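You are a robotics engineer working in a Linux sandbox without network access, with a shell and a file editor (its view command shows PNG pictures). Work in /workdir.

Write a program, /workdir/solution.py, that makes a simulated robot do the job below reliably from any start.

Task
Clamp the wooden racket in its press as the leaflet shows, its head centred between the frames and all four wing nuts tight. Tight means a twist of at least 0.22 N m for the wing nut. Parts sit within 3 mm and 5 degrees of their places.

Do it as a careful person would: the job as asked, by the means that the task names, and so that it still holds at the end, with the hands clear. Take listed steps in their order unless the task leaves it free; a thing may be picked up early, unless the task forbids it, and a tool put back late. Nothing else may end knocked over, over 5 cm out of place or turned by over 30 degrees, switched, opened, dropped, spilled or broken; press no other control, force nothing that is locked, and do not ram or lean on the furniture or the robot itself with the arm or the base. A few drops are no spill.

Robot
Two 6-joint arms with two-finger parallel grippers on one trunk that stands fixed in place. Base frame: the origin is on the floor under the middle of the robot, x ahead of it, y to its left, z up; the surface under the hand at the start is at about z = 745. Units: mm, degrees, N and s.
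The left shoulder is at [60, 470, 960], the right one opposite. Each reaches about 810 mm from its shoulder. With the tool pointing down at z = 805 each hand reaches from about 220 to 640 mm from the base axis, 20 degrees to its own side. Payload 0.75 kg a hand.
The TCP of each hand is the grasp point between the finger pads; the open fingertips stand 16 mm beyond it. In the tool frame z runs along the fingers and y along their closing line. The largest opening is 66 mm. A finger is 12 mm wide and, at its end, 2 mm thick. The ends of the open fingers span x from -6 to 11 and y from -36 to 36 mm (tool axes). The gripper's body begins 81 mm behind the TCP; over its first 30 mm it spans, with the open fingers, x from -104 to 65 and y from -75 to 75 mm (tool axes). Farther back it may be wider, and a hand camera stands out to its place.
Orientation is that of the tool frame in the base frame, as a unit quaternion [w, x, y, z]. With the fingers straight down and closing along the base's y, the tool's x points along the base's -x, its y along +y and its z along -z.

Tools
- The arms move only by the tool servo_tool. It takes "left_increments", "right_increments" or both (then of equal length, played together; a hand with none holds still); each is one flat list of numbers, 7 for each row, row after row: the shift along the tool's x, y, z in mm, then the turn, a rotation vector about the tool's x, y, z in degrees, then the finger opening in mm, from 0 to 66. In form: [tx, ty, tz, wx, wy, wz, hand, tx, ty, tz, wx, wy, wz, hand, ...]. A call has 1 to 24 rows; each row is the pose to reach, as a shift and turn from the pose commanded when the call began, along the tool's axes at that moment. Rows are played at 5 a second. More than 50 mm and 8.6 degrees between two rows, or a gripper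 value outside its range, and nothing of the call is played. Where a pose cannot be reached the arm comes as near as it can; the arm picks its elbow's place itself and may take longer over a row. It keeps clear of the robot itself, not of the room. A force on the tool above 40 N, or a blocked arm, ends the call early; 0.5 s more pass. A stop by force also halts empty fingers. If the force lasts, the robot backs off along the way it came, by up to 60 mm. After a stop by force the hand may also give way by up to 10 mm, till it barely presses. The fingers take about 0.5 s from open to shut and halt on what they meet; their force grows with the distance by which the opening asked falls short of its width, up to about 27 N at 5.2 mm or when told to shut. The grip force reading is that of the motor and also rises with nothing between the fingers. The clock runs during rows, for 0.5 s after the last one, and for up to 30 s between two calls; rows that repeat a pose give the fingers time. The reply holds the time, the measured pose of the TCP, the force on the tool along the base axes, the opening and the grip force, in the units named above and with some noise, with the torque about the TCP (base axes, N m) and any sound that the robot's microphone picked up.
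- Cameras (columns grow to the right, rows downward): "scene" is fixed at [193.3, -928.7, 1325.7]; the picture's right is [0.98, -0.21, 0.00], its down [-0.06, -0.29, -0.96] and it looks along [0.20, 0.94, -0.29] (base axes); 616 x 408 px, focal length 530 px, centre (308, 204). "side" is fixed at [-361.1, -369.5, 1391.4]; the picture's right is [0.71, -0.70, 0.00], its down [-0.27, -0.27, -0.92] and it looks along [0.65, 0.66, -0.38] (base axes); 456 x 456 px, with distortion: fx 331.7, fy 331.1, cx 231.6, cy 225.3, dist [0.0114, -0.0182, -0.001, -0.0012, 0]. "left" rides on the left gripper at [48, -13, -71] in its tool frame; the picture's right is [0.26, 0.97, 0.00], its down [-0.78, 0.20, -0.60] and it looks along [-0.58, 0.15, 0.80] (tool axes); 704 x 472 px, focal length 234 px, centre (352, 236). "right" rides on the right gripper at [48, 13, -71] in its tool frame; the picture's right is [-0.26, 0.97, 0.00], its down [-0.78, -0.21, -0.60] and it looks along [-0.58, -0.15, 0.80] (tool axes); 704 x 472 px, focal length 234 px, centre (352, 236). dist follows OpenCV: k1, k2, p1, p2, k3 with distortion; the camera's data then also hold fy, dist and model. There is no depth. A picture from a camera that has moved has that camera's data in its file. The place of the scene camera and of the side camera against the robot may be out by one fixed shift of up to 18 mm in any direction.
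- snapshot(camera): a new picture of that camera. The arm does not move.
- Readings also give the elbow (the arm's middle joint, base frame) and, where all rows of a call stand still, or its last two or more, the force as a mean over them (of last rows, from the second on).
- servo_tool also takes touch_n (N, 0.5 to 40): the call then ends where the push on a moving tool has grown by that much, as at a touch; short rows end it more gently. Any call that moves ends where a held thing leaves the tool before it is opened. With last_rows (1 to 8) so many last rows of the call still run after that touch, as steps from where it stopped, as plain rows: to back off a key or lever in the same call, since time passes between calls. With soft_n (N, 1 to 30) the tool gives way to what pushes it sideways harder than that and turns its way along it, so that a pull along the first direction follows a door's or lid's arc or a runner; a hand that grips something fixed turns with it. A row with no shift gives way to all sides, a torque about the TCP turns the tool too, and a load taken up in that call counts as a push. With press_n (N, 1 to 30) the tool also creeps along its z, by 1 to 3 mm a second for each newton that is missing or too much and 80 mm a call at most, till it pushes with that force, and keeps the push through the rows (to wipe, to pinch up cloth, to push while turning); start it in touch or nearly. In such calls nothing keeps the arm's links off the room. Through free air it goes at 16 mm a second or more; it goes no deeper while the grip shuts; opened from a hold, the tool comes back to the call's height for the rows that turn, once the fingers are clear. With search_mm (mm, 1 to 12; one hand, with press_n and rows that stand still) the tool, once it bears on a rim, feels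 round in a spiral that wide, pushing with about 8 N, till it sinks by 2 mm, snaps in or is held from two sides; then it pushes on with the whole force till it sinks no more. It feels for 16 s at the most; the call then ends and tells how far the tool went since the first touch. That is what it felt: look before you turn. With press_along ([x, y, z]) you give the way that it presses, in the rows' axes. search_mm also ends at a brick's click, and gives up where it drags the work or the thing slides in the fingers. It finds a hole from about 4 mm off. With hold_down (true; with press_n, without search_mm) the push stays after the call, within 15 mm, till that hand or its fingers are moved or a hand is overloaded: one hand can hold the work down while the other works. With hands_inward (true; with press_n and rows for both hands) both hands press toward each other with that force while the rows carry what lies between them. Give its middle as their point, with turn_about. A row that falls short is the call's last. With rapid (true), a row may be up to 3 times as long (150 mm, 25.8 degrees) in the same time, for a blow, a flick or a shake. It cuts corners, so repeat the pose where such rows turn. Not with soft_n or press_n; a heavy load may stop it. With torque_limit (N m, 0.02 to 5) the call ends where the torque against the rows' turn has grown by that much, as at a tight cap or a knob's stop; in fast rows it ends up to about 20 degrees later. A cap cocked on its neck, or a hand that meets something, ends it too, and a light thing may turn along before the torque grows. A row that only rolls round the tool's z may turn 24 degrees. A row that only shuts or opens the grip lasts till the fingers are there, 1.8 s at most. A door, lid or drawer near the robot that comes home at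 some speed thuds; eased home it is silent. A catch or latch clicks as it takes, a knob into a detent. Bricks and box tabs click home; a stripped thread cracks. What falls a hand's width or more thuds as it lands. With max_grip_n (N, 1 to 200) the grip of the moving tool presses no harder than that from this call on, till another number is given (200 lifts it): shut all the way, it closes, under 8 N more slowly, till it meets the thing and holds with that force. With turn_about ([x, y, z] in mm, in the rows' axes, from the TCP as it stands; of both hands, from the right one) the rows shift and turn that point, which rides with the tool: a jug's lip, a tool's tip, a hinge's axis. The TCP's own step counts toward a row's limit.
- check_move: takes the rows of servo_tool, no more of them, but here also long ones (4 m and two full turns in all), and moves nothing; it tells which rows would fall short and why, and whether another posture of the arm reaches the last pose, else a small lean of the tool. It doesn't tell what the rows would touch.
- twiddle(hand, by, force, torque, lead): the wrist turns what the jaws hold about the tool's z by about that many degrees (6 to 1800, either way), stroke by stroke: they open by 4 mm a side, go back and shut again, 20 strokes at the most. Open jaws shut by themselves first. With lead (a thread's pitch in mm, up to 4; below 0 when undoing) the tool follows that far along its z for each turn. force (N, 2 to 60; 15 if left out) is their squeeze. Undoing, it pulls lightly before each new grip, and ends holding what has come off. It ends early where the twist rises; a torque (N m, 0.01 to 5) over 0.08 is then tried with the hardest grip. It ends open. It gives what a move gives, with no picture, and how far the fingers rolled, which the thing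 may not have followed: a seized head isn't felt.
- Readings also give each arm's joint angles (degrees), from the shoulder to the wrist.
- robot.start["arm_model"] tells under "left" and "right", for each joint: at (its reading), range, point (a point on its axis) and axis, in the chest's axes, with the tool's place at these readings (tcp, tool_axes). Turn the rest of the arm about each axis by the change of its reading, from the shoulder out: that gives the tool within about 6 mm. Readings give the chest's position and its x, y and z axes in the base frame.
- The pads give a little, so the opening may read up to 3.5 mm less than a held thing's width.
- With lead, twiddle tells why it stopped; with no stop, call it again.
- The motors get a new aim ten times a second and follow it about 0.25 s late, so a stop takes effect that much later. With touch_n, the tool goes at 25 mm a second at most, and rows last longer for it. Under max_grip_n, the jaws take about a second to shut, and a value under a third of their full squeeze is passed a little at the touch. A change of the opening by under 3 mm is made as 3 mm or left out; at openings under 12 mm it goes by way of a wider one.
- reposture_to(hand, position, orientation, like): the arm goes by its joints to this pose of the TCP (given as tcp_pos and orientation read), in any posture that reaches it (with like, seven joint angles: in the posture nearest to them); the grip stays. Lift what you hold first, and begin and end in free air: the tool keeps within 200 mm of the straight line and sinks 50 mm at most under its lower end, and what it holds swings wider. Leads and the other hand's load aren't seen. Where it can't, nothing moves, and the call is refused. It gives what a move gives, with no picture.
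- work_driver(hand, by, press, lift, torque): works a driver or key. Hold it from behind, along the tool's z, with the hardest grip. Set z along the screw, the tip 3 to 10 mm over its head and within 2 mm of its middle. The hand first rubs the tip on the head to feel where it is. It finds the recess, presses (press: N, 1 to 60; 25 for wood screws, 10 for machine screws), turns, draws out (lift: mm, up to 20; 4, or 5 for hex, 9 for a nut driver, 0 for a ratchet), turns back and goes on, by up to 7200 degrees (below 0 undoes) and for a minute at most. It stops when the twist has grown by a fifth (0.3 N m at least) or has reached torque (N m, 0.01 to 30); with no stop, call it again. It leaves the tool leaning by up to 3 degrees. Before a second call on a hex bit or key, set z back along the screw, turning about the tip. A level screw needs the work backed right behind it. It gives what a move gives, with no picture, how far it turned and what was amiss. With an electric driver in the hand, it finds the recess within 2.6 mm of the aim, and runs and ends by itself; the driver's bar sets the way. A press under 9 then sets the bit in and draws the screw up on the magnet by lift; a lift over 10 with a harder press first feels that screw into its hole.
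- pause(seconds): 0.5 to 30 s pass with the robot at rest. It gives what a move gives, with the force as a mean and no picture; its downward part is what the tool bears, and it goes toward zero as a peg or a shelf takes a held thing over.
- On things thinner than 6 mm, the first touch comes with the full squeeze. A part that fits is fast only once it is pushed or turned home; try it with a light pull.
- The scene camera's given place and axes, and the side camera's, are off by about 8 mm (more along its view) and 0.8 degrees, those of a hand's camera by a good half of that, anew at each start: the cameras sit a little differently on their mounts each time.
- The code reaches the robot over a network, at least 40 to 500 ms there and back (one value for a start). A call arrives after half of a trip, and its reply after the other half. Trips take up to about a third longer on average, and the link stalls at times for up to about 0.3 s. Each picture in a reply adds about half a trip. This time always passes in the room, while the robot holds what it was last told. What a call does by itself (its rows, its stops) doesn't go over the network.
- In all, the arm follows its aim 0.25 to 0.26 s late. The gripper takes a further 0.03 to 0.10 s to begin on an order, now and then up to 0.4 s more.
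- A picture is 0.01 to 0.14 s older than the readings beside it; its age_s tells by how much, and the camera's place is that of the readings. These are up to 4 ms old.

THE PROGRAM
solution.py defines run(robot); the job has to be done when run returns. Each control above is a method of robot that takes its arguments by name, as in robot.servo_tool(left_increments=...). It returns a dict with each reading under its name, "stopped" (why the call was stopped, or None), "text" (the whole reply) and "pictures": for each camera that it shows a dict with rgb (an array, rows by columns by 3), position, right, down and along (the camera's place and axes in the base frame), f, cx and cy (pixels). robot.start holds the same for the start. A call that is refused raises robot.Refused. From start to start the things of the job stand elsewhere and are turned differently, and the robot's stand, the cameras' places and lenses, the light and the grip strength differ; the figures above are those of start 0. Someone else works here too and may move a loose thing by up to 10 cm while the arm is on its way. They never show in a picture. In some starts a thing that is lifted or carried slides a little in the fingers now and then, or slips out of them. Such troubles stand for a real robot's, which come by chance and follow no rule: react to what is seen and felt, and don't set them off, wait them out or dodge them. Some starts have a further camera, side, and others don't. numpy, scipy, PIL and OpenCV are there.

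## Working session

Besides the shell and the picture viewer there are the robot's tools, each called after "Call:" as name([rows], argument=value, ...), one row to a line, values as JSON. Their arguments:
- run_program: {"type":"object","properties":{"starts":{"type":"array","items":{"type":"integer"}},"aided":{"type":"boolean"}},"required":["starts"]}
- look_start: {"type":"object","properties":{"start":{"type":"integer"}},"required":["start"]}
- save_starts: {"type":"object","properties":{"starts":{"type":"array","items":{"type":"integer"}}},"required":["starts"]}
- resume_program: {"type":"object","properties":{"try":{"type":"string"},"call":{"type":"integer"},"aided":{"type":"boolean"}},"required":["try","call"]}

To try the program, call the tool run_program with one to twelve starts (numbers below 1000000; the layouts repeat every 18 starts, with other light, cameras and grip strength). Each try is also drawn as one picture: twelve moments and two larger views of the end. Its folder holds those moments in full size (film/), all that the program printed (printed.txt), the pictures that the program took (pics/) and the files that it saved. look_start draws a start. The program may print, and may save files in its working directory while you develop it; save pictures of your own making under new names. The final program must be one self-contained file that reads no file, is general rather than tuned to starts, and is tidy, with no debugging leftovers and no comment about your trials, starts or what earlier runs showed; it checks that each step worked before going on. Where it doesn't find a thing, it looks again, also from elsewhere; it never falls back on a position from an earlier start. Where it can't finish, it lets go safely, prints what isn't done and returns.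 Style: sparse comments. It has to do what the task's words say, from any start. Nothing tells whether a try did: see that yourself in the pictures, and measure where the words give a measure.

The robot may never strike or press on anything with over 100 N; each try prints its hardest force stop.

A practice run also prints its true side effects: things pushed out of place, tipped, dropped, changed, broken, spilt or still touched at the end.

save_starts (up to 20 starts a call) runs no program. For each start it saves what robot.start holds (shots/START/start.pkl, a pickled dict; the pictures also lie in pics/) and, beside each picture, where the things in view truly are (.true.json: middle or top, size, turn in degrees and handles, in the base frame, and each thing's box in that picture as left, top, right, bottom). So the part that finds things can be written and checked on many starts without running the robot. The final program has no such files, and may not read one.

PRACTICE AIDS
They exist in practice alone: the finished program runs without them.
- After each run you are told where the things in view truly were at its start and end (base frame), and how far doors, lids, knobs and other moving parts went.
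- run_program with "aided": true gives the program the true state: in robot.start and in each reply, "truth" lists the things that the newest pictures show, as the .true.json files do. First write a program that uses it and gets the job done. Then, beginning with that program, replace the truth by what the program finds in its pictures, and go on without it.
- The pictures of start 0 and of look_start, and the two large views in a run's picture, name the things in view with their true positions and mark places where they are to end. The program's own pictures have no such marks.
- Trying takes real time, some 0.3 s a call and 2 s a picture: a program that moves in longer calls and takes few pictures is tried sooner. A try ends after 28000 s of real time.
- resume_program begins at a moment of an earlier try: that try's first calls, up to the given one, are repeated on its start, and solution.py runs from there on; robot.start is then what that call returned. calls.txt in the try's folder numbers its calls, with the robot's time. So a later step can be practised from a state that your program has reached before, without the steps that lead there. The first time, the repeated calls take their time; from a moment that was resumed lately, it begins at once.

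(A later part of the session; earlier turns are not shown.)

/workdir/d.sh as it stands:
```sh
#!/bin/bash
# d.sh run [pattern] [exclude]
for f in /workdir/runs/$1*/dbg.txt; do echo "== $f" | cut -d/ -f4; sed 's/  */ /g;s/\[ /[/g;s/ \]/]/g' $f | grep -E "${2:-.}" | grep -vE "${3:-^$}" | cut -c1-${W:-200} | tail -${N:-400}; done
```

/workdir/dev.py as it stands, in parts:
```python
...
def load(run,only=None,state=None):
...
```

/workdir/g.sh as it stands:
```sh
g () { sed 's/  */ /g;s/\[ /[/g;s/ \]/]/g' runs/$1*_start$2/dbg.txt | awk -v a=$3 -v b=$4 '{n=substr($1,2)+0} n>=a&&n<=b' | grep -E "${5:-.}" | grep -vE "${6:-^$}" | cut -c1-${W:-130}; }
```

Call:
run_program(starts=[200,201,202,203,204,205,206,207,208,209,210,211])

```text
start 200: the program ran to its end; ended at 2373 s after 1340 calls; force stops 0; side effects: none; picture: runs/046_start200/film.png
truly, at the start (base frame, mm): studded press frame middle [510.0, 258.0, 768.0], turned -91.0 degrees; wooden racket middle [362.0, 376.0, 756.0], turned -91.0 degrees; top press frame middle [698.0, 599.0, 759.0], turned -80.0 degrees; black spacer middle [319.0, -180.0, 759.0], turned -130.0 degrees; steel washer middle [357.0, -10.0, 763.0], turned 91.0 degrees; black spacer middle [485.0, -100.0, 750.0], turned -60.0 degrees; steel washer middle [358.0, -66.0, 763.0], turned 91.0 degrees; black spacer middle [487.0, -20.0, 750.0], turned 152.0 degrees; steel washer middle [360.0, -122.0, 763.0], turned 91.0 degrees; black spacer middle [522.0, -143.0, 750.0], turned -120.0 degrees; steel washer middle [361.0, -178.0, 763.0], turned 91.0 degrees; wing nut middle [418.0, -22.0, 761.0], turned 145.0 degrees; wing nut middle [416.0, -64.0, 764.0], turned -179.0 degrees; wing nut middle [418.0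, -120.0, 764.0], turned -179.0 degrees; wing nut middle [419.0, -176.0, 764.0], turned -179.0 degrees; fittings board middle [359.0, -94.0, 753.0], turned -89.0 degrees
truly, at the end (base frame, mm): studded press frame middle [513.0, 261.0, 768.0], turned -92.0 degrees; wooden racket middle [504.0, 56.0, 760.0], turned -92.0 degrees; top press frame middle [512.0, 262.0, 780.0], turned -93.0 degrees; black spacer middle [421.0, 383.0, 760.0], turned -64.0 degrees; steel washer middle [616.0, 375.0, 777.0], turned 143.0 degrees; black spacer middle [585.0, 139.0, 760.0], turned -16.0 degrees; steel washer middle [420.0, 383.0, 777.0], turned 176.0 degrees; black spacer middle [616.0, 375.0, 760.0], turned -175.0 degrees; steel washer middle [585.0, 140.0, 777.0], turned 132.0 degrees; black spacer middle [432.0, 146.0, 760.0], turned -69.0 degrees; steel washer middle [431.0, 147.0, 777.0], turned 124.0 degrees; wing nut middle [585.0, 140.0, 789.0], turned -164.0 degrees; wing nut middle [616.0, 375.0, 788.0], turned -78.0 degrees; wing nut middle [420.0, 383.0, 788.0], turned -2.0 degrees; wing nut middle [431.0, 146.0, 789.0], turned 63.0 degrees; red scrap tray middle [541.0, -425.0, 759.0], turned -90.0 degrees
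The racket is clamped in its press.

start 201: the program ran to its end; ended at 3435 s after 1857 calls; force stops 0; side effects: none; picture: runs/046_start201/film.png
truly, at the start (base frame, mm): studded press frame middle [470.0, 164.0, 768.0], turned -91.0 degrees; wooden racket middle [322.0, 283.0, 756.0], turned -91.0 degrees; top press frame middle [601.0, 472.0, 759.0], turned -99.0 degrees; black spacer middle [285.0, -167.0, 759.0], turned -18.0 degrees; steel washer middle [331.0, -127.0, 763.0], turned 93.0 degrees; black spacer middle [426.0, -128.0, 759.0], turned 64.0 degrees; steel washer middle [334.0, -183.0, 763.0], turned 93.0 degrees; black spacer middle [281.0, -268.0, 759.0], turned 124.0 degrees; steel washer middle [337.0, -239.0, 763.0], turned 93.0 degrees; black spacer middle [477.0, -181.0, 750.0], turned 49.0 degrees; steel washer middle [340.0, -295.0, 763.0], turned 93.0 degrees; wing nut middle [389.0, -124.0, 764.0], turned -177.0 degrees; wing nut middle [392.0, -180.0, 764.0], turned -177.0 degrees; wing nut middle [395.0, -236.0, 764.0], turned -177.0 degrees; wing nut middle [398.0, -292.0, 764.0], turned -177.0 degrees; fittings board middle [336.0, -211.0, 753.0], turned -87.0 degrees
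truly, at the end (base frame, mm): studded press frame middle [462.0, 178.0, 768.0], turned -93.0 degrees; wooden racket middle [456.0, -26.0, 760.0], turned -91.0 degrees; top press frame middle [461.0, 179.0, 780.0], turned -93.0 degrees; black spacer middle [567.0, 290.0, 760.0], turned 17.0 degrees; steel washer middle [565.0, 291.0, 777.0], turned 166.0 degrees; black spacer middle [371.0, 301.0, 760.0], turned 120.0 degrees; steel washer middle [370.0, 301.0, 777.0], turned 92.0 degrees; black spacer middle [380.0, 64.0, 760.0], turned 158.0 degrees; steel washer middle [532.0, 56.0, 777.0], turned 141.0 degrees; black spacer middle [533.0, 56.0, 760.0], turned 90.0 degrees; steel washer middle [378.0, 65.0, 777.0], turned 115.0 degrees; wing nut middle [566.0, 291.0, 788.0], turned -81.0 degrees; wing nut middle [370.0, 301.0, 788.0], turned -16.0 degrees; wing nut middle [379.0, 64.0, 789.0], turned 44.0 degrees; wing nut middle [533.0, 56.0, 789.0], turned 15.0 degrees; fittings board middle [334.0, -211.0, 753.0], turned -87.0 degrees
The racket is clamped in its press.

start 202: the program ran to its end; ended at 3067 s after 1449 calls; force stops 0; side effects: none; picture: runs/046_start202/film.png
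truly, at the start (base frame, mm): studded press frame middle [481.0, 209.0, 768.0], turned -91.0 degrees; wooden racket middle [333.0, 327.0, 756.0], turned -91.0 degrees; top press frame middle [632.0, 547.0, 759.0], turned -114.0 degrees; black spacer middle [284.0, -79.0, 759.0], turned 46.0 degrees; steel washer middle [326.0, -61.0, 763.0], turned 90.0 degrees; black spacer middle [428.0, -219.0, 755.0], turned -98.0 degrees; steel washer middle [326.0, -117.0, 763.0], turned 90.0 degrees; black spacer middle [427.0, -114.0, 754.0], turned -79.0 degrees; steel washer middle [326.0, -173.0, 763.0], turned 90.0 degrees; black spacer middle [278.0, -117.0, 759.0], turned 7.0 degrees; steel washer middle [326.0, -229.0, 763.0], turned 90.0 degrees; wing nut middle [369.0, -57.0, 761.0], turned -101.0 degrees; wing nut middle [384.0, -117.0, 764.0], turned -180.0 degrees; wing nut middle [384.0, -173.0, 764.0], turned -180.0 degrees; wing nut middle [384.0, -229.0, 764.0], turned -180.0 degrees; fittings board middle [326.0, -145.0, 753.0], turned -90.0 degrees
truly, at the end (base frame, mm): studded press frame middle [488.0, 208.0, 768.0], turned -94.0 degrees; wooden racket middle [478.0, 3.0, 761.0], turned -93.0 degrees; top press frame middle [489.0, 209.0, 780.0], turned -94.0 degrees; black spacer middle [593.0, 319.0, 760.0], turned 17.0 degrees; steel washer middle [593.0, 320.0, 777.0], turned 163.0 degrees; black spacer middle [404.0, 94.0, 760.0], turned 31.0 degrees; steel washer middle [397.0, 333.0, 777.0], turned 119.0 degrees; black spacer middle [557.0, 85.0, 760.0], turned 74.0 degrees; steel washer middle [557.0, 85.0, 777.0], turned 131.0 degrees; black spacer middle [398.0, 332.0, 760.0], turned 25.0 degrees; steel washer middle [404.0, 95.0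, 777.0], turned 114.0 degrees; wing nut middle [398.0, 332.0, 788.0], turned -12.0 degrees; wing nut middle [593.0, 319.0, 788.0], turned -82.0 degrees; wing nut middle [558.0, 85.0, 789.0], turned 60.0 degrees; wing nut middle [404.0, 95.0, 789.0], turned 55.0 degrees; red scrap tray middle [491.0, -475.0, 759.0], turned -90.0 degrees
The racket is clamped in its press.

start 203: the program ran to its end; ended at 2077 s after 1229 calls; force stops 0; side effects: none; picture: runs/046_start203/film.png
truly, at the start (base frame, mm): studded press frame middle [471.0, 312.0, 768.0], turned -91.0 degrees; wooden racket middle [324.0, 432.0, 756.0], turned -91.0 degrees; top press frame middle [571.0, 635.0, 759.0], turned -90.0 degrees; black spacer middle [290.0, 29.0, 759.0], turned 3.0 degrees; steel washer middle [326.0, 39.0, 763.0], turned 90.0 degrees; black spacer middle [462.0, 15.0, 750.0], turned -136.0 degrees; steel washer middle [326.0, -17.0, 763.0], turned 90.0 degrees; black spacer middle [279.0, -15.0, 759.0], turned -156.0 degrees; steel washer middle [326.0, -73.0, 763.0], turned 90.0 degrees; black spacer middle [467.0, -45.0, 750.0], turned 99.0 degrees; steel washer middle [326.0, -129.0, 763.0], turned 90.0 degrees; wing nut middle [406.0, 33.0, 761.0], turned -134.0 degrees; wing nut middle [402.0, -27.0, 761.0], turned 113.0 degrees; wing nut middle [384.0, -73.0, 764.0], turned 180.0 degrees; wing nut middle [384.0, -129.0, 764.0], turned 180.0 degrees; fittings board middle [326.0, -45.0, 753.0], turned -90.0 degrees
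truly, at the end (base frame, mm): studded press frame middle [475.0, 321.0, 768.0], turned -95.0 degrees; wooden racket middle [457.0, 117.0, 760.0], turned -95.0 degrees; top press frame middle [475.0, 321.0, 780.0], turned -95.0 degrees; steel washer middle [582.0, 430.0, 777.0], turned 113.0 degrees; steel washer middle [388.0, 448.0, 777.0], turned 164.0 degrees; steel washer middle [540.0, 197.0, 777.0], turned 117.0 degrees; steel washer middle [387.0, 211.0, 777.0], turned 88.0 degrees; wing nut middle [388.0, 447.0, 788.0], turned -7.0 degrees; wing nut middle [387.0, 210.0, 789.0], turned 63.0 degrees; wing nut middle [583.0, 430.0, 788.0], turned -78.0 degrees; wing nut middle [541.0, 196.0, 789.0], turned 11.0 degrees; red scrap tray middle [491.0, -375.0, 759.0], turned -90.0 degrees; white butt cap middle [471.0, -489.0, 760.0], turned -90.0 degrees; fittings board middle [326.0, -44.0, 753.0], turned -90.0 degrees
The racket is clamped in its press.

start 204: the program ran to its end; ended at 845 s after 353 calls; force stops 0; side effects: none; picture: runs/046_start204/film.png
truly, at the start (base frame, mm): studded press frame middle [431.0, 370.0, 768.0], turned -90.0 degrees; wooden racket middle [281.0, 486.0, 756.0], turned -90.0 degrees; top press frame middle [571.0, 723.0, 759.0], turned -76.0 degrees; black spacer middle [420.0, -32.0, 750.0], turned -38.0 degrees; steel washer middle [276.0, 89.0, 763.0], turned 90.0 degrees; black spacer middle [408.0, 91.0, 750.0], turned -43.0 degrees; steel washer middle [276.0, 33.0, 763.0], turned 90.0 degrees; black spacer middle [223.0, -41.0, 759.0], turned 34.0 degrees; steel washer middle [276.0, -23.0, 763.0], turned 90.0 degrees; black spacer middle [421.0, -73.0, 750.0], turned 7.0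 degrees; steel washer middle [276.0, -79.0, 763.0], turned 90.0 degrees; wing nut middle [334.0, 89.0, 764.0], turned -180.0 degrees; wing nut middle [334.0, 33.0, 764.0], turned -180.0 degrees; wing nut middle [346.0, -17.0, 761.0], turned -180.0 degrees; wing nut middle [352.0, -76.0, 761.0], turned 95.0 degrees; fittings board middle [276.0, 5.0, 753.0], turned -90.0 degrees
truly, at the end (base frame, mm): studded press frame middle [430.0, 371.0, 768.0], turned -90.0 degrees; wooden racket middle [281.0, 486.0, 756.0], turned -90.0 degrees; top press frame middle [571.0, 723.0, 759.0], turned -76.0 degrees; black spacer middle [506.0, 253.0, 760.0], turned -6.0 degrees; steel washer middle [276.0, 89.0, 763.0], turned 90.0 degrees; black spacer middle [528.0, 488.0, 760.0], turned 4.0 degrees; steel washer middle [276.0, 33.0, 763.0], turned 90.0 degrees; black spacer middle [331.0, 489.0, 760.0], turned -144.0 degrees; steel washer middle [276.0, -23.0, 763.0], turned 90.0 degrees; black spacer middle [352.0, 253.0, 760.0], turned -16.0 degrees; steel washer middle [276.0, -79.0, 763.0], turned 90.0 degrees; wing nut middle [334.0, 89.0, 764.0], turned -180.0 degrees; wing nut middle [334.0, 33.0, 764.0], turned -180.0 degrees; wing nut middle [344.0, -17.0, 761.0], turned -179.0 degrees; wing nut middle [352.0, -74.0, 761.0], turned 95.0 degrees; white butt cap middle [421.0, -439.0, 760.0], turned -90.0 degrees
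Gave up, as the left hand cannot reach [277. 467. 796.]. Not done: the racket, the top frame, the washers, the wing nuts, tightening, sliding the press back, the last check.

start 205: the program ran to its end; ended at 2523 s after 1352 calls; force stops 0; side effects: none; picture: runs/046_start205/film.png
truly, at the start (base frame, mm): studded press frame middle [510.0, 311.0, 768.0], turned -90.0 degrees; wooden racket middle [360.0, 426.0, 756.0], turned -90.0 degrees; top press frame middle [714.0, 633.0, 759.0], turned -92.0 degrees; black spacer middle [317.0, -4.0, 759.0], turned -20.0 degrees; steel washer middle [374.0, 23.0, 763.0], turned 94.0 degrees; black spacer middle [534.0, -55.0, 750.0], turned -81.0 degrees; steel washer middle [378.0, -33.0, 763.0], turned 94.0 degrees; black spacer middle [345.0, -114.0, 759.0], turned 107.0 degrees; steel washer middle [382.0, -88.0, 763.0], turned 94.0 degrees; black spacer middle [325.0, -54.0, 759.0], turned -146.0 degrees; steel washer middle [386.0, -144.0, 763.0], turned 94.0 degrees; wing nut middle [416.0, 13.0, 761.0], turned 151.0 degrees; wing nut middle [436.0, -28.0, 764.0], turned -176.0 degrees; wing nut middle [440.0, -84.0, 764.0], turned -176.0 degrees; wing nut middle [444.0, -140.0, 764.0], turned -176.0 degrees; fittings board middle [380.0, -61.0, 753.0], turned -86.0 degrees
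truly, at the end (base frame, mm): studded press frame middle [509.0, 321.0, 768.0], turned -91.0 degrees; wooden racket middle [505.0, 116.0, 760.0], turned -91.0 degrees; top press frame middle [508.0, 323.0, 780.0], turned -91.0 degrees; black spacer middle [608.0, 438.0, 760.0], turned 36.0 degrees; steel washer middle [607.0, 438.0, 777.0], turned -172.0 degrees; black spacer middle [431.0, 204.0, 760.0], turned -42.0 degrees; steel washer middle [412.0, 441.0, 777.0], turned -169.0 degrees; black spacer middle [584.0, 202.0, 760.0], turned 136.0 degrees; steel washer middle [584.0, 203.0, 777.0], turned 149.0 degrees; black spacer middle [413.0, 440.0, 760.0], turned -94.0 degrees; steel washer middle [430.0, 205.0, 777.0], turned 137.0 degrees; wing nut middle [584.0, 202.0, 789.0], turned -160.0 degrees; wing nut middle [608.0, 438.0, 788.0], turned -64.0 degrees; wing nut middle [412.0, 440.0, 788.0], turned 15.0 degrees; wing nut middle [430.0, 204.0, 789.0], turned 70.0 degrees; white butt cap middle [521.0, -489.0, 760.0], turned -90.0 degrees
The racket is clamped in its press.

start 206: the program ran to its end; ended at 2047 s after 1129 calls; force stops 0; side effects: none; picture: runs/046_start206/film.png
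truly, at the start (base frame, mm): studded press frame middle [470.0, 359.0, 768.0], turned -89.0 degrees; wooden racket middle [317.0, 471.0, 756.0], turned -89.0 degrees; top press frame middle [591.0, 729.0, 759.0], turned -82.0 degrees; black spacer middle [432.0, 58.0, 750.0], turned -114.0 degrees; steel washer middle [326.0, 89.0, 763.0], turned 90.0 degrees; black spacer middle [476.0, 56.0, 750.0], turned 48.0 degrees; steel washer middle [326.0, 33.0, 763.0], turned 90.0 degrees; black spacer middle [400.0, -91.0, 759.0], turned -6.0 degrees; steel washer middle [326.0, -23.0, 763.0], turned 90.0 degrees; black spacer middle [469.0, -19.0, 750.0], turned 102.0 degrees; steel washer middle [326.0, -79.0, 763.0], turned 90.0 degrees; wing nut middle [384.0, 89.0, 764.0], turned -180.0 degrees; wing nut middle [384.0, 33.0, 764.0], turned -180.0 degrees; wing nut middle [384.0, -23.0, 764.0], turned 180.0 degrees; wing nut middle [396.0, -58.0, 761.0], turned 10.0 degrees; fittings board middle [326.0, 5.0, 753.0], turned -90.0 degrees
truly, at the end (base frame, mm): studded press frame middle [465.0, 372.0, 768.0], turned -95.0 degrees; wooden racket middle [450.0, 167.0, 760.0], turned -94.0 degrees; top press frame middle [465.0, 371.0, 780.0], turned -95.0 degrees; black spacer middle [572.0, 481.0, 760.0], turned -120.0 degrees; steel washer middle [572.0, 482.0, 777.0], turned 174.0 degrees; black spacer middle [377.0, 497.0, 760.0], turned 88.0 degrees; steel washer middle [378.0, 498.0, 777.0], turned 175.0 degrees; black spacer middle [379.0, 260.0, 760.0], turned -33.0 degrees; steel washer middle [532.0, 248.0, 777.0], turned 148.0 degrees; black spacer middle [532.0, 247.0, 760.0], turned 116.0 degrees; steel washer middle [378.0, 261.0, 777.0],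 turned 139.0 degrees; wing nut middle [573.0, 481.0, 788.0], turned 109.0 degrees; wing nut middle [377.0, 497.0, 788.0], turned 178.0 degrees; wing nut middle [532.0, 248.0, 789.0], turned 15.0 degrees; wing nut middle [379.0, 260.0, 789.0], turned 62.0 degrees; white butt cap middle [471.0, -439.0, 760.0], turned -90.0 degrees
The racket is clamped in its press.

start 207: the program ran to its end; ended at 2565 s after 1479 calls; force stops 0; side effects: none; picture: runs/046_start207/film.png
truly, at the start (base frame, mm): studded press frame middle [524.0, 266.0, 768.0], turned -89.0 degrees; wooden racket middle [373.0, 380.0, 756.0], turned -89.0 degrees; top press frame middle [638.0, 607.0, 759.0], turned -80.0 degrees; black spacer middle [475.0, -22.0, 755.0], turned 124.0 degrees; steel washer middle [373.0, -21.0, 763.0], turned 95.0 degrees; black spacer middle [318.0, -64.0, 759.0], turned 109.0 degrees; steel washer middle [378.0, -77.0, 763.0], turned 95.0 degrees; black spacer middle [518.0, -38.0, 750.0], turned 86.0 degrees; steel washer middle [383.0, -133.0, 763.0], turned 95.0 degrees; black spacer middle [328.0, -194.0, 759.0], turned 95.0 degrees; steel washer middle [388.0, -189.0, 763.0], turned 95.0 degrees; wing nut middle [431.0, -16.0, 764.0], turned -175.0 degrees; wing nut middle [444.0, -74.0, 761.0], turned 56.0 degrees; wing nut middle [441.0, -128.0, 764.0], turned -175.0 degrees; wing nut middle [465.0, -176.0, 761.0], turned -47.0 degrees; fittings board middle [381.0, -105.0, 753.0], turned -85.0 degrees
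truly, at the end (base frame, mm): studded press frame middle [532.0, 265.0, 768.0], turned -92.0 degrees; wooden racket middle [525.0, 59.0, 760.0], turned -92.0 degrees; top press frame middle [530.0, 266.0, 780.0], turned -92.0 degrees; steel washer middle [633.0, 379.0, 777.0], turned -174.0 degrees; black spacer middle [634.0, 378.0, 760.0], turned 157.0 degrees; steel washer middle [438.0, 387.0, 777.0], turned 166.0 degrees; black spacer middle [438.0, 387.0, 760.0], turned 149.0 degrees; steel washer middle [604.0, 144.0, 777.0], turned 133.0 degrees; black spacer middle [450.0, 150.0, 760.0], turned 113.0 degrees; steel washer middle [449.0, 150.0, 777.0], turned 130.0 degrees; wing nut middle [634.0, 379.0, 788.0], turned -61.0 degrees; wing nut middle [604.0, 144.0, 789.0], turned 18.0 degrees; wing nut middle [438.0, 386.0, 788.0], turned 24.0 degrees; wing nut middle [450.0, 150.0, 789.0], turned -110.0 degrees; red scrap tray middle [541.0, -425.0, 759.0], turned -90.0 degrees; white butt cap middle [521.0, -539.0, 760.0], turned -90.0 degrees
The racket is clamped in its press.

start 208: the program ran to its end; ended at 2591 s after 1486 calls; force stops 0; side effects: none; picture: runs/046_start208/film.png
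truly, at the start (base frame, mm): studded press frame middle [531.0, 153.0, 768.0], turned -90.0 degrees; wooden racket middle [381.0, 269.0, 756.0], turned -90.0 degrees; top press frame middle [663.0, 498.0, 759.0], turned -78.0 degrees; black spacer middle [517.0, -195.0, 750.0], turned -41.0 degrees; steel washer middle [376.0, -111.0, 763.0], turned 90.0 degrees; black spacer middle [316.0, -167.0, 759.0], turned 90.0 degrees; steel washer middle [376.0, -167.0, 763.0], turned 90.0 degrees; black spacer middle [496.0, -110.0, 750.0], turned 109.0 degrees; steel washer middle [376.0, -223.0, 763.0], turned 90.0 degrees; black spacer middle [316.0, -279.0, 759.0], turned 90.0 degrees; steel washer middle [376.0, -279.0, 763.0], turned 90.0 degrees; wing nut middle [434.0, -111.0, 764.0], turned -180.0 degrees; wing nut middle [451.0, -185.0, 761.0], turned 116.0 degrees; wing nut middle [434.0, -223.0, 764.0], turned -180.0 degrees; wing nut middle [434.0, -279.0, 764.0], turned -180.0 degrees; fittings board middle [376.0, -195.0, 753.0], turned -90.0 degrees
truly, at the end (base frame, mm): studded press frame middle [532.0, 154.0, 768.0], turned -91.0 degrees; wooden racket middle [526.0, -52.0, 760.0], turned -91.0 degrees; top press frame middle [530.0, 155.0, 780.0], turned -91.0 degrees; black spacer middle [453.0, 37.0, 760.0], turned 4.0 degrees; steel washer middle [631.0, 271.0, 777.0], turned 160.0 degrees; black spacer middle [632.0, 269.0, 760.0], turned 144.0 degrees; steel washer middle [436.0, 274.0, 777.0], turned 89.0 degrees; black spacer middle [435.0, 273.0, 760.0], turned 159.0 degrees; steel washer middle [606.0, 34.0, 777.0], turned 91.0 degrees; black spacer middle [607.0, 34.0, 760.0], turned 172.0 degrees; steel washer middle [452.0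, 37.0, 777.0], turned 68.0 degrees; wing nut middle [632.0, 270.0, 788.0], turned -65.0 degrees; wing nut middle [452.0, 37.0, 789.0], turned 64.0 degrees; wing nut middle [436.0, 273.0, 788.0], turned 0.0 degrees; wing nut middle [606.0, 34.0, 789.0], turned 19.0 degrees; fittings board middle [375.0, -194.0, 753.0], turned -90.0 degrees
The racket is clamped in its press.

start 209: the program ran to its end; ended at 2054 s after 1170 calls; force stops 0; side effects: none; picture: runs/046_start209/film.png
truly, at the start (base frame, mm): studded press frame middle [469.0, 317.0, 768.0], turned -89.0 degrees; wooden racket middle [317.0, 429.0, 756.0], turned -89.0 degrees; top press frame middle [593.0, 636.0, 759.0], turned -89.0 degrees; black spacer middle [275.0, -52.0, 759.0], turned -113.0 degrees; steel washer middle [330.0, 40.0, 763.0], turned 89.0 degrees; black spacer middle [464.0, -130.0, 750.0], turned 59.0 degrees; steel washer middle [329.0, -16.0, 763.0], turned 89.0 degrees; black spacer middle [468.0, -15.0, 750.0], turned 162.0 degrees; steel washer middle [328.0, -72.0, 763.0], turned 89.0 degrees; black spacer middle [287.0, -141.0, 759.0], turned -23.0 degrees; steel washer middle [328.0, -128.0, 763.0], turned 89.0 degrees; wing nut middle [388.0, 39.0, 764.0], turned 179.0 degrees; wing nut middle [387.0, -17.0, 764.0], turned 179.0 degrees; wing nut middle [369.0, -59.0, 761.0], turned 65.0 degrees; wing nut middle [386.0, -129.0, 764.0], turned 179.0 degrees; fittings board middle [329.0, -44.0, 753.0], turned -91.0 degrees
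truly, at the end (base frame, mm): studded press frame middle [470.0, 320.0, 768.0], turned -93.0 degrees; wooden racket middle [457.0, 117.0, 760.0], turned -94.0 degrees; top press frame middle [470.0, 321.0, 780.0], turned -94.0 degrees; black spacer middle [574.0, 432.0, 760.0], turned -49.0 degrees; steel washer middle [574.0, 434.0, 777.0], turned 169.0 degrees; black spacer middle [387.0, 207.0, 760.0], turned 97.0 degrees; steel washer middle [378.0, 444.0, 777.0], turned 166.0 degrees; black spacer middle [379.0, 444.0, 760.0], turned 150.0 degrees; steel washer middle [540.0, 199.0, 777.0], turned 146.0 degrees; black spacer middle [541.0, 199.0, 760.0], turned 18.0 degrees; steel washer middle [386.0, 208.0, 777.0], turned 106.0 degrees; wing nut middle [575.0, 433.0, 788.0], turned 105.0 degrees; wing nut middle [379.0, 444.0, 788.0], turned -3.0 degrees; wing nut middle [387.0, 207.0, 789.0], turned 65.0 degrees; wing nut middle [541.0, 198.0, 789.0], turned 8.0 degrees; red scrap tray middle [491.0, -375.0, 759.0], turned -90.0 degrees
The racket is clamped in its press.

start 210: the program ran to its end; ended at 2402 s after 1374 calls; force stops 0; side effects: none; picture: runs/046_start210/film.png
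truly, at the start (base frame, mm): studded press frame middle [531.0, 270.0, 768.0], turned -90.0 degrees; wooden racket middle [381.0, 386.0, 756.0], turned -90.0 degrees; top press frame middle [651.0, 590.0, 759.0], turned -96.0 degrees; black spacer middle [316.0, -11.0, 759.0], turned 90.0 degrees; steel washer middle [376.0, -11.0, 763.0], turned 90.0 degrees; black spacer middle [480.0, -38.0, 754.0], turned -162.0 degrees; steel washer middle [376.0, -67.0, 763.0], turned 90.0 degrees; black spacer middle [534.0, -161.0, 750.0], turned 143.0 degrees; steel washer middle [376.0, -123.0, 763.0], turned 90.0 degrees; black spacer middle [316.0, -179.0, 759.0], turned 90.0 degrees; steel washer middle [376.0, -179.0, 763.0], turned 90.0 degrees; wing nut middle [434.0, -11.0, 764.0], turned -180.0 degrees; wing nut middle [434.0, -67.0, 764.0], turned -180.0 degrees; wing nut middle [421.0, -101.0, 761.0], turned -10.0 degrees; wing nut middle [434.0, -179.0, 764.0], turned -180.0 degrees; fittings board middle [376.0, -95.0, 753.0], turned -90.0 degrees
truly, at the end (base frame, mm): studded press frame middle [536.0, 264.0, 768.0], turned -92.0 degrees; wooden racket middle [528.0, 59.0, 760.0], turned -92.0 degrees; top press frame middle [535.0, 266.0, 780.0], turned -92.0 degrees; black spacer middle [639.0, 378.0, 760.0], turned 139.0 degrees; steel washer middle [638.0, 378.0, 777.0], turned 178.0 degrees; black spacer middle [607.0, 143.0, 760.0], turned -103.0 degrees; steel washer middle [443.0, 387.0, 777.0], turned 162.0 degrees; black spacer middle [453.0, 150.0, 760.0], turned -167.0 degrees; steel washer middle [607.0, 143.0, 777.0], turned 101.0 degrees; black spacer middle [442.0, 386.0, 760.0], turned 151.0 degrees; steel washer middle [453.0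, 150.0, 777.0], turned 128.0 degrees; wing nut middle [638.0, 378.0, 788.0], turned -64.0 degrees; wing nut middle [443.0, 386.0, 788.0], turned -178.0 degrees; wing nut middle [454.0, 150.0, 789.0], turned -124.0 degrees; wing nut middle [608.0, 143.0, 789.0], turned 22.0 degrees; red scrap tray middle [541.0, -425.0, 759.0], turned -90.0 degrees
The racket is clamped in its press.

start 211: the program ran to its end; ended at 2360 s after 1369 calls; force stops 0; side effects: none; picture: runs/046_start211/film.png
truly, at the start (base frame, mm): studded press frame middle [458.0, 218.0, 768.0], turned -89.0 degrees; wooden racket middle [307.0, 333.0, 756.0], turned -89.0 degrees; top press frame middle [598.0, 540.0, 759.0], turned -74.0 degrees; black spacer middle [427.0, -67.0, 755.0], turned 15.0 degrees; steel washer middle [326.0, -61.0, 763.0], turned 90.0 degrees; black spacer middle [480.0, -94.0, 750.0], turned 161.0 degrees; steel washer middle [326.0, -117.0, 763.0], turned 90.0 degrees; black spacer middle [281.0, -130.0, 759.0], turned -175.0 degrees; steel washer middle [326.0, -173.0, 763.0], turned 90.0 degrees; black spacer middle [475.0, -148.0, 750.0], turned 176.0 degrees; steel washer middle [326.0, -229.0, 763.0], turned 90.0 degrees; wing nut middle [384.0, -61.0, 764.0], turned -180.0 degrees; wing nut middle [375.0, -135.0, 761.0], turned -126.0 degrees; wing nut middle [384.0, -173.0, 764.0], turned 180.0 degrees; wing nut middle [376.0, -238.0, 761.0], turned -89.0 degrees; fittings board middle [326.0, -145.0, 753.0], turned -90.0 degrees
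truly, at the end (base frame, mm): studded press frame middle [458.0, 222.0, 768.0], turned -92.0 degrees; wooden racket middle [450.0, 18.0, 760.0], turned -92.0 degrees; top press frame middle [457.0, 223.0, 780.0], turned -92.0 degrees; black spacer middle [379.0, 106.0, 760.0], turned 54.0 degrees; steel washer middle [559.0, 338.0, 777.0], turned -178.0 degrees; black spacer middle [364.0, 343.0, 760.0], turned 137.0 degrees; steel washer middle [364.0, 343.0, 777.0], turned 141.0 degrees; black spacer middle [560.0, 337.0, 760.0], turned -103.0 degrees; steel washer middle [532.0, 102.0, 777.0], turned 129.0 degrees; black spacer middle [532.0, 102.0, 760.0], turned 137.0 degrees; steel washer middle [377.0, 107.0, 777.0], turned 121.0 degrees; wing nut middle [560.0, 337.0, 788.0], turned -80.0 degrees; wing nut middle [532.0, 102.0, 789.0], turned -169.0 degrees; wing nut middle [364.0, 343.0, 788.0], turned -12.0 degrees; wing nut middle [378.0, 106.0, 789.0], turned -122.0 degrees; red scrap tray middle [491.0, -475.0, 759.0], turned -90.0 degrees
The racket is clamped in its press.
```

```bash
cd /workdir; for d in runs/046_*; do echo -n "$(basename $d) "; grep "REL" $d/dbg.txt | tail -1 | sed 's/  */ /g;s/\[ /[/g;s/ \]/]/g'; done; ./d.sh 046 'TROUBLE|TEXT' | cut -c1-170; . ./g.sh; W=200 g 046 204 170 260
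```

```text
046_start200 [1338] REL [513.47 258.24 -2.69] racket [-1.44 -0.82 0.17] top [-1. 0.47 -0.15]
046_start201 [1855] REL [452.12 176.19 -3.27] racket [-0.92 0.9 1.46] top [-1.22 0.4 0.08]
046_start202 [1447] REL [491.12 208.23 -3.45] racket [0.29 -0.46 0.93] top [0.41 0.74 -0.09]
046_start203 [1227] REL [472.64 304.27 -6.79] racket [0.64 0.24 -0.03] top [0.61 -1.25 0.07]
046_start204 046_start205 [1350] REL [513.89 320.57 -0.6] racket [-0.85 -0.84 -0.24] top [-1.16 0.64 -0.13]
046_start206 [1127] REL [469.18 369.66 -4.95] racket [0.34 0.03 0.44] top [0.19 -1.55 -0.07]
046_start207 [1477] REL [531.99 258.02 -2.77] racket [-0.04 -1.15 0.55] top [-0.98 0.55 0.12]
046_start208 [1484] REL [524.27 149.2 -1.37] racket [-0.54 -0.72 -0.24] top [-1.22 0.45 -0.07]
046_start209 [1168] REL [465.8 313.94 -3.77] racket [0.03 0.62 -0.39] top [-0.32 -0.63 -0.33]
046_start210 [1372] REL [529.49 266.17 -2.05] racket [0.88 -0.71 0.01] top [-0.55 0.41 -0.09]
046_start211 [1367] REL [474.38 234.4 -0.43] racket [-1.45 0.36 -0.12] top [-1.09 0.25 -0.25]
046_start200
[684] TROUBLE start_nut the wing nut is not in the fingers
046_start201
[595] TROUBLE start_nut the wing nut does not lie as it seemed
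[755] TROUBLE start_nut the wing nut does not lie as it seemed
[881] TROUBLE start_nut the wing nut does not lie as it seemed
[1068] TROUBLE start_nut the wing nut does not go onto its stud
046_start202
[55] TROUBLE slip_on the spacer is no longer there
[499] TROUBLE slip_on the washer has turned in the fingers
046_start203
046_start204
[50] TROUBLE slip_on the spacer is no longer there
[204] TROUBLE fit_racket the left hand cannot reach [276. 467. 796.]
[225] TROUBLE fit_racket the left hand cannot reach [277. 467. 796.]
[246] TROUBLE fit_racket the left hand cannot reach [277. 467. 796.]
[267] TROUBLE fit_racket the left hand cannot reach [276. 467. 796.]
[288] TROUBLE fit_racket the left hand cannot reach [277. 467. 796.]
[309] TROUBLE fit_racket the left hand cannot reach [276. 467. 796.]
[330] TROUBLE fit_racket the left hand cannot reach [276. 467. 796.]
[351] TROUBLE fit_racket the left hand cannot reach [277. 467. 796.]
046_start205
[115] TROUBLE slip_on the spacer is no longer there
046_start206
046_start207
[130] TROUBLE slip_on the spacer is no longer there
[191] TROUBLE slip_on the spacer is not in the fingers
[192] TEXT servo_tool stopped in row 4 (left hand): the force on the tool changed by as much as was asked; the commanded pose now lies on the row's line, as far along as 
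[751] TEXT servo_tool stopped in row 6 (right hand): the held thing left the tool; the commanded pose is now the measured one
[751] TROUBLE start_nut the right arm was stopped: stopped in row 6 (right hand): the held thing left the tool; the commanded pose is now the measured one
[892] TROUBLE start_nut the wing nut is not in the fingers
046_start208
[246] TROUBLE slip_on the spacer is no longer there
[345] TROUBLE fit_racket something is in the way of the racket
046_start209
046_start210
[135] TROUBLE slip_on the spacer is no longer there
[266] TEXT servo_tool stopped in row 7 (left hand): the held thing left the tool; the commanded pose is now the measured one
[266] TROUBLE fit_racket the left arm was stopped: stopped in row 7 (left hand): the held thing left the tool; the commanded pose is now the measured one
046_start211
[780] TEXT servo_tool stopped in row 6 (right hand): the held thing left the tool; the commanded pose is now the measured one
[780] TROUBLE start_nut the right arm was stopped: stopped in row 6 (right hand): the held thing left the tool; the commanded pose is now the measured one
[174] held spacer 16.70 [0.86] [0.09 0.26 0.01]
[174] stud [-1.23 2.52 0.] 0.57
[174] stud [-2.13 2.85 0.] 0.54
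[174] sighted [-1.5 1.83 -0.95] 0.19
[180] onto spacer 3 (0 0) [-0.25 0.51 3.36] [0.24 0.48 -7.05]
[182] held spacer 16.70 [0.5] [-0.04 0.04 -0.03]
[188] spacer [0.05 0.46 0.] 0.56
[188] spacer [-0.63 -0.22 0.] 0.57
[188] sighted [-0.25 0.9 1.14] 0.37
[188] CHECKPOINT 4 slip_on clock 413.80 cpu 27.04
[191] track Frame [420.47 363.04 -0.68] [-1.39 0.74 -0.1] 0.97
[193] candidate Racket [276. 684. -0.85] 0.88
[193] track Racket [275.92 685.65 -0.96] [-0.08 1.65 -0.1] 0.60
[195] track Racket [276.74 685.85 1.43] [0.81 0.2 2.38] 0.42
[195] shaft 220 [420.47 363.04 -0.68] 21 0
[198] unmoved racket [0.17 0. 0.]
[202] candidate Racket [276. 684. 1.43] 0.87
[202] track Racket [275.7 686.27 -1.25] [-0.3 2.27 -2.68] 0.59
[202] aligned [0. 0. -1.6]
[204] TROUBLE fit_racket the left hand cannot reach [276. 467. 796.]
[209] candidate Racket [276. 684. -0.17] 0.91
[209] settle racket [276.03 684.79 -0.58] [2.53 -0.04 -0.16] [0.92 0.92 0.92 0.92 0.91 0.91]
[212] track Frame [420.47 363.07 -0.64] [0.01 0.03 0.04] 0.97
[214] candidate Racket [276. 684. -0.58] 0.89
[214] track Racket [275.91 685.7 -0.82] [-0.09 1.7 -0.24] 0.59
[216] track Racket [276.61 685.92 1.5] [0.71 0.22 2.32] 0.44
[216] shaft 220 [420.47 363.07 -0.64] 21 0
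[219] unmoved racket [0.17 0. 0.]
[223] candidate Racket [276. 684. 1.5] 0.87
[223] track Racket [275.79 685.8 -1.08] [-0.21 1.8 -2.57] 0.59
[223] aligned [0. 0. -1.42]
[225] TROUBLE fit_racket the left hand cannot reach [277. 467. 796.]
[230] candidate Racket [276. 684. 0.08] 0.91
[230] settle racket [275.99 684.91 -0.63] [2.68 -0.25 -0.12] [0.92 0.92 0.92 0.92 0.92 0.92]
[233] track Frame [420.35 363.4 -0.63] [-0.12 0.34 0.01] 0.97
[235] candidate Racket [276. 684. -0.63] 0.89
[235] track Racket [275.93 685.51 -0.93] [-0.07 1.51 -0.3] 0.60
[237] track Racket [276.33 685.8 1.38] [0.4 0.29 2.31] 0.42
[237] shaft 220 [420.35 363.4 -0.63] 21 0
[240] unmoved racket [0.25 0. 0.]
[244] candidate Racket [276. 684. 1.38] 0.85
[244] track Racket [276.1 685.51 -0.78] [0.1 1.51 -2.16] 0.61
[244] aligned [0. 0. -1.32]
[246] TROUBLE fit_racket the left hand cannot reach [277. 467. 796.]
[251] candidate Racket [276. 684. 0.05] 0.90
[251] settle racket [276.01 684.75 -0.61] [2.73 -0.36 -0.22] [0.88 0.88 0.87 0.87 0.87 0.87]
[254] track Frame [420.28 363.28 -0.64] [-0.07 -0.12 -0.01] 0.97
[256] candidate Racket [276. 684. -0.61] 0.89
[256] track Racket [276.08 686. -1.06] [0.08 2. -0.46] 0.60
[258] track Racket [276.76 685.69 1.61] [0.68 -0.31 2.68] 0.41
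[258] shaft 220 [420.28 363.28 -0.64] 21 0
```

```bash
cd /workdir && . ./g.sh; W=170 g 046 208 318 372 | grep -v candidate; python3 - <<'E'
import pickle,numpy as np
log=pickle.load(open('/workdir/runs/046_start208/log.pkl','rb'))
for e in log:
    if e['kind']=='call' and 330<=e['n']<=346: print(e['n'],e['side'],e['p'].round(1),e['rows'],np.round(e['reply']['left_force'],1),e['reply']['left_opening'],e.get('miss',np.zeros(6))[:3].round(1))
E
```

```text
[318] slide [0.96 -0.99 0.29]
[325] track Frame [497.65 199.1 -0.13] [-0.21 0.1 0.38] 0.96
[327] track Racket [375.61 470.62 -1.57] [-0.15 0.27 -0.11] 0.36
[329] track Racket [376.65 471.34 -1.09] [0.65 3.34 -3.63] 0.67
[329] shaft 220 [497.69 219.1 -0.13] 33 0
[332] unmoved racket [0.83 0. 0.]
[332] aligned [-0. -0. 0.64]
[345] TROUBLE fit_racket something is in the way of the racket
[353] settle racket [376.65 470.64 -0.25] [2.13 -0.13 0.09] [0.8 0.8 0.8 0.8 0.8 0.8]
[355] track Frame [498.49 198.45 -0.27] [0.84 -0.65 -0.14] 0.94
[357] track Racket [376.62 471.51 -1.21] [0.62 3.51 -0.96] 0.71
[359] track Racket [375.52 470.72 -1.29] [-1.1 -0.79 -0.08] 0.39
[359] shaft 220 [498.58 218.45 -0.27] 33 0
[362] unmoved racket [0.75 0. 0.]
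[362] aligned [-0. -0. 0.89]
[372] clasp racket [-1. 0.41 0.52] 6.00 [-0.9 0.72 -0.21]
330 left [372.  255.5 858.3] 21 [-2.7  1.6  0.6] 65.5 [0. 0. 0.]
331 left [372.3 255.3 808.5] 6 [-0.1  0.2  0.8] 65.5 [-0.5  0.6 -1.7]
333 left [375.1 255.8 793.6] 5 [-1.9  1.   1.6] 28.6 [ 0.4  1.1 -1.4]
334 left [374.5 255.2 775.6] 5 [0.2 0.6 1.1] 28.6 [-0.8  0.5 -0.6]
335 left [376.8 253.8 772. ] 7 [-8.7  6.4 21.2] 27.4 [ 2.  -0.9  6.9]
336 left [376.8 253.7 772.2] 5 [-5.6  4.3 14.2] 27.6 [ 1.3 -0.8  1.7]
337 left [378.  252.8 772.1] 6 [-6.4  4.7 21.3] 27.6 [ 2.8 -1.9  6.9]
338 left [377.6 252.8 772.2] 5 [-2.  -0.2 13.9] 28.3 [ 1.8 -2.3  2.2]
339 left [378.1 252.8 772. ] 6 [-5.8  2.8 21.5] 27.6 [ 2.4 -1.4  6.5]
340 left [375.5 255.5 774. ] 5 [ 2.  -0.6 -2.6] 28.6 [ 0.2  0.9 -2. ]
341 left [376.9 254.5 771.9] 7 [-11.2   7.7  25.1] 26.9 [ 2.1 -0.   6.9]
342 left [376.7 254.5 772. ] 5 [-5.7  4.8 19.1] 27.4 [ 1.5 -0.1  1.8]
343 left [377.4 254.  771.9] 6 [-10.5   9.2  27.4] 26.9 [ 2.6 -0.6  6.7]
344 left [377.7 253.6 772. ] 5 [-9.   5.3 21.9] 27.4 [-0.3 -0.6  1. ]
345 left [378.7 253.4 771.8] 6 [-11.    6.   29.1] 26.9 [ 3.8 -1.2  6.7]
346 left [377.5 253.3 833.1] 6 [-0.4  0.1 -2.2] 28.6 [-1.2 -0.1 -4.8]
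```

```bash
cd /workdir && . ./g.sh; W=190 g 046 201 570 1100 'scan|close|shut|TROUBLE|restage|staged|onto|CHECK|held' | head -90
```

```text
[573] scan win[387 -296 764]/0:0.46 win[385 -241 764]/0:0.45 win[382 -184 764]/0:0.43 win[380 -128 764]/0:0.41
[576] close wing nut [378.98 -128.94 764.] [-0.66 -1.17 0.] 0.00 0.71 grip right 4.00 0
[580] shut [-0.33 -0.62 -0.25] 13.30
[582] held wing nut 13.30 [0.67 0.5 0.57 0.26 0.27 0.17 0.45 0.47 0.27 0.28] [-0.2 0.22 -0.09]
[582] restage wing nut [260. 15. 756.2] 0.00 0.00
[590] staged [-0.97 0.18 -1.2] 0.00 0.53
[595] close wing nut [256.81 16.24 755.] [-2.22 1.07 0.] 0.00 0.55 grip left 276.00 0
[595] TROUBLE start_nut the wing nut does not lie as it seemed
[607] scan win[257 16 755]/0:0.55 win[385 -240 764]/0:0.45 win[388 -296 764]/0:0.44 win[382 -184 764]/0:0.40
[610] close wing nut [259.45 15.05 755.] [2.65 -1.2 0.] 0.00 0.51 grip right 96.00 0
[614] shut [0.61 -0.61 -0.4] 13.30
[616] held wing nut 13.30 [0.7 0.46 0.56 0.25 0.26 0.24 0.44 0.48 0.24 0.3] [0.51 -0.04 0.31]
[616] restage wing nut [260. 15. 756.2] 0.87 0.00
[622] staged [-0.55 0.51 -1.2] 0.00 0.54
[627] close wing nut [257.13 16.74 755.] [-2.33 1.23 0.] 0.00 0.55 grip left 276.00 0
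[631] shut [0.37 -0.1 0.18] 13.30
[633] held wing nut 13.30 [0.73 0.44 0.58 0.22 0.38 0.17 0.48 0.42 0.29 0.23] [1.24 -0.33 0.73]
[639] held wing nut 13.30 [0.68 0.39 0.55 0.23 0.41 0.17 0.46 0.38 0.28 0.23] [-0.12 -0.29 -0.01]
[651] onto wing nut 0 (0 0) [0.04 -0.55 3.43] [-0.36 -0.74 -1.24]
[656] held wing nut 13.30 [0.67 0.39 0.54 0.22 0.4 0.16 0.45 0.38 0.28 0.22] [-0.01 -0.32 0.06]
[668] onto wing nut 0 (0 0) [-0.58 -0.81 3.38] [-0.39 -0.89 -2.45]
[672] onto wing nut 0 (-1.30 0) [-0.54 -0.01 3.98] [0.23 -0.59 -1.94]
[677] held wing nut 13.30 [0.67 0.4 0.56 0.23 0.4 0.18 0.46 0.38 0.32 0.24] [-0.05 -0.4 0.05]
[681] onto wing nut 0 (0 1.40) [-0.46 -0.04 3.49] [-0.23 -0.01 -7.35]
[683] held wing nut 13.30 [0.63 0.41 0.51 0.22 0.38 0.16 0.44 0.42 0.27 0.29] [-0.02 -0.3 0.05]
[731] CHECKPOINT 13 start_nut clock 1363.60 cpu 54.97
[736] close wing nut [381.89 -184.82 764.] [-0.17 -0.59 0.] 0.00 0.74 grip right 4.00 0
[740] shut [-0.15 0.4 -0.82] 13.30
[742] held wing nut 13.30 [0.64 0.45 0.48 0.22 0.21 0.16 0.41 0.44 0.21 0.27] [0.19 0.2 0.15]
[742] restage wing nut [260. 15. 756.2] 1.12 0.00
[750] staged [-1.45 -0. -1.2] 0.00 0.52
[755] close wing nut [256.49 16.17 755.] [-2.06 1.17 0.] 0.00 0.56 grip left 276.00 0
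[755] TROUBLE start_nut the wing nut does not lie as it seemed
[767] scan win[256 16 755]/0:0.56 win[387 -296 764]/0:0.45 win[385 -240 764]/0:0.43
[770] close wing nut [258.92 14.86 755.] [2.43 -1.31 0.] 0.00 0.48 grip right 96.00 0
[774] shut [0.04 1.48 0.32] 13.30
[776] held wing nut 13.30 [0.7 0.46 0.56 0.23 0.27 0.22 0.45 0.42 0.25 0.26] [0.33 0.02 0.2]
[776] restage wing nut [260. 15. 756.2] 0.35 0.00
[782] staged [-0.35 0.14 -1.2] 0.00 0.58
[787] close wing nut [257.39 16.07 755.] [-2.26 0.93 0.] 0.00 0.55 grip left 276.00 0
[791] shut [1.47 0.65 0.08] 13.30
[793] held wing nut 13.30 [0.74 0.45 0.57 0.24 0.34 0.21 0.49 0.49 0.29 0.23] [0.52 -0.18 0.32]
[799] held wing nut 13.30 [0.65 0.42 0.45 0.23 0.27 0.14 0.39 0.43 0.28 0.21] [-0.12 -0.23 -0.02]
[809] onto wing nut 1 (0 0) [-0.2 -0.08 2.77] [0.18 1.15 -5.7]
[811] held wing nut 13.30 [0.64 0.44 0.48 0.23 0.27 0.14 0.46 0.42 0.29 0.27] [0.14 -0.51 0.17]
[857] CHECKPOINT 14 start_nut clock 1621.30 cpu 63.33
[862] close wing nut [384.7 -241.09 764.] [0.02 -0.91 0.] 0.00 0.74 grip right 4.00 0
[866] shut [-0.66 -0.48 -0.21] 13.30
[868] held wing nut 13.30 [0.61 0.4 0.49 0.21 0.23 0.14 0.35 0.44 0.17 0.26] [0.27 0.16 0.2]
[868] restage wing nut [260. 15. 756.2] 0.00 0.00
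[876] staged [-1.71 -0.27 -1.2] 0.00 0.58
[881] close wing nut [255.98 15.93 755.] [-2.3 1.2 0.] 0.00 0.52 grip left 276.00 0
[881] TROUBLE start_nut the wing nut does not lie as it seemed
[893] scan win[256 16 755]/0:0.52 win[388 -296 764]/0:0.44
[896] close wing nut [258.83 14.51 755.] [2.85 -1.42 0.] 0.00 0.52 grip right 96.00 0
[900] shut [0.33 0.14 -0.81] 13.30
[902] held wing nut 13.30 [0.72 0.45 0.57 0.24 0.27 0.21 0.44 0.45 0.22 0.27] [0.26 0.01 0.17]
[902] restage wing nut [260. 15. 756.2] 0.78 0.00
[908] staged [-0.66 0.24 -1.2] 0.00 0.56
[913] close wing nut [256.95 16.52 755.] [-2.39 1.28 0.] 0.00 0.56 grip left 276.00 0
[919] shut [-0.75 0.13 -0.69] 13.30
[921] held wing nut 13.30 [0.71 0.44 0.59 0.22 0.37 0.19 0.51 0.44 0.32 0.25] [0.2 -0.39 0.19]
[927] held wing nut 13.30 [0.71 0.42 0.56 0.23 0.34 0.21 0.51 0.42 0.31 0.23] [-0.05 -0.33 0.04]
[931] onto wing nut 2 (0 0) [-0.2 -0.1 2.98] [-0.41 -1.63 2.69]
[936] held wing nut 13.00 [0.39 0.24 0.48 0.15 0.34 0.21 0.59 0.23 0.62 0.24] [0.07 -0.14 0.06]
[948] onto wing nut 2 (0 0) [0.27 -0.57 4.66] [0.36 -3.28 3.79]
[952] onto wing nut 2 (-1.30 0) [-0.35 -0.2 3.62] [-1.08 -0.44 2.2]
[957] held wing nut 12.80 [0.65 0.41 0.59 0.26 0.45 0.35 0.57 0.41 0.4 0.28] [0.27 -0.66 0.28]
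[969] onto wing nut 2 (0 1.40) [-1.91 0.74 0.66] [-1.74 -0.83 -2.44]
[975] onto wing nut 2 (1.40 0) [-0.04 0.58 4.1] [-0.5 -3.57 3.65]
[980] held wing nut 12.80 [0.63 0.4 0.58 0.25 0.43 0.35 0.55 0.38 0.41 0.27] [-0.24 -0.94 0.06]
[992] onto wing nut 2 (0 0) [-0.15 -2.2 7.28] [-0.32 -3.84 6.08]
[1004] onto wing nut 2 (0 -1.40) [-0.04 -2.37 6.14] [-0.13 -3.42 5.41]
[1009] held wing nut 13.00 [0.54 0.34 0.56 0.24 0.45 0.37 0.58 0.37 0.49 0.25] [0.95 -0.46 0.6]
[1013] onto wing nut 2 (-2.50 0) [-0.11 0.11 2.13] [-0.34 -0.86 -2.52]
[1017] onto wing nut 2 (2.50 0) [0.19 -0.22 4.54] [0.35 -2.56 3.02]
[1022] held wing nut 13.00 [0.59 0.46 0.53 0.29 0.44 0.37 0.45 0.54 0.4 0.33] [-0.32 -0.42 -0.08]
[1034] onto wing nut 2 (-2 2) [-0.12 -0.1 3.54] [-0.8 -0.97 -2.52]
[1038] onto wing nut 2 (-2 -2) [0.2 -0.52 1.25] [-0.15 -0.68 -2.36]
[1043] held wing nut 12.80 [0.55 0.42 0.5 0.28 0.37 0.31 0.37 0.61 0.36 0.39] [-0.22 -0.82 0.04]
[1055] onto wing nut 2 (2 2) [-1.43 -1.84 8.57] [-2.85 -4.59 7.05]
[1067] onto wing nut 2 (2 -2) [0.43 -0.05 7.62] [2.1 -2.8 -1.54]
[1068] TROUBLE start_nut the wing nut does not go onto its stud
```

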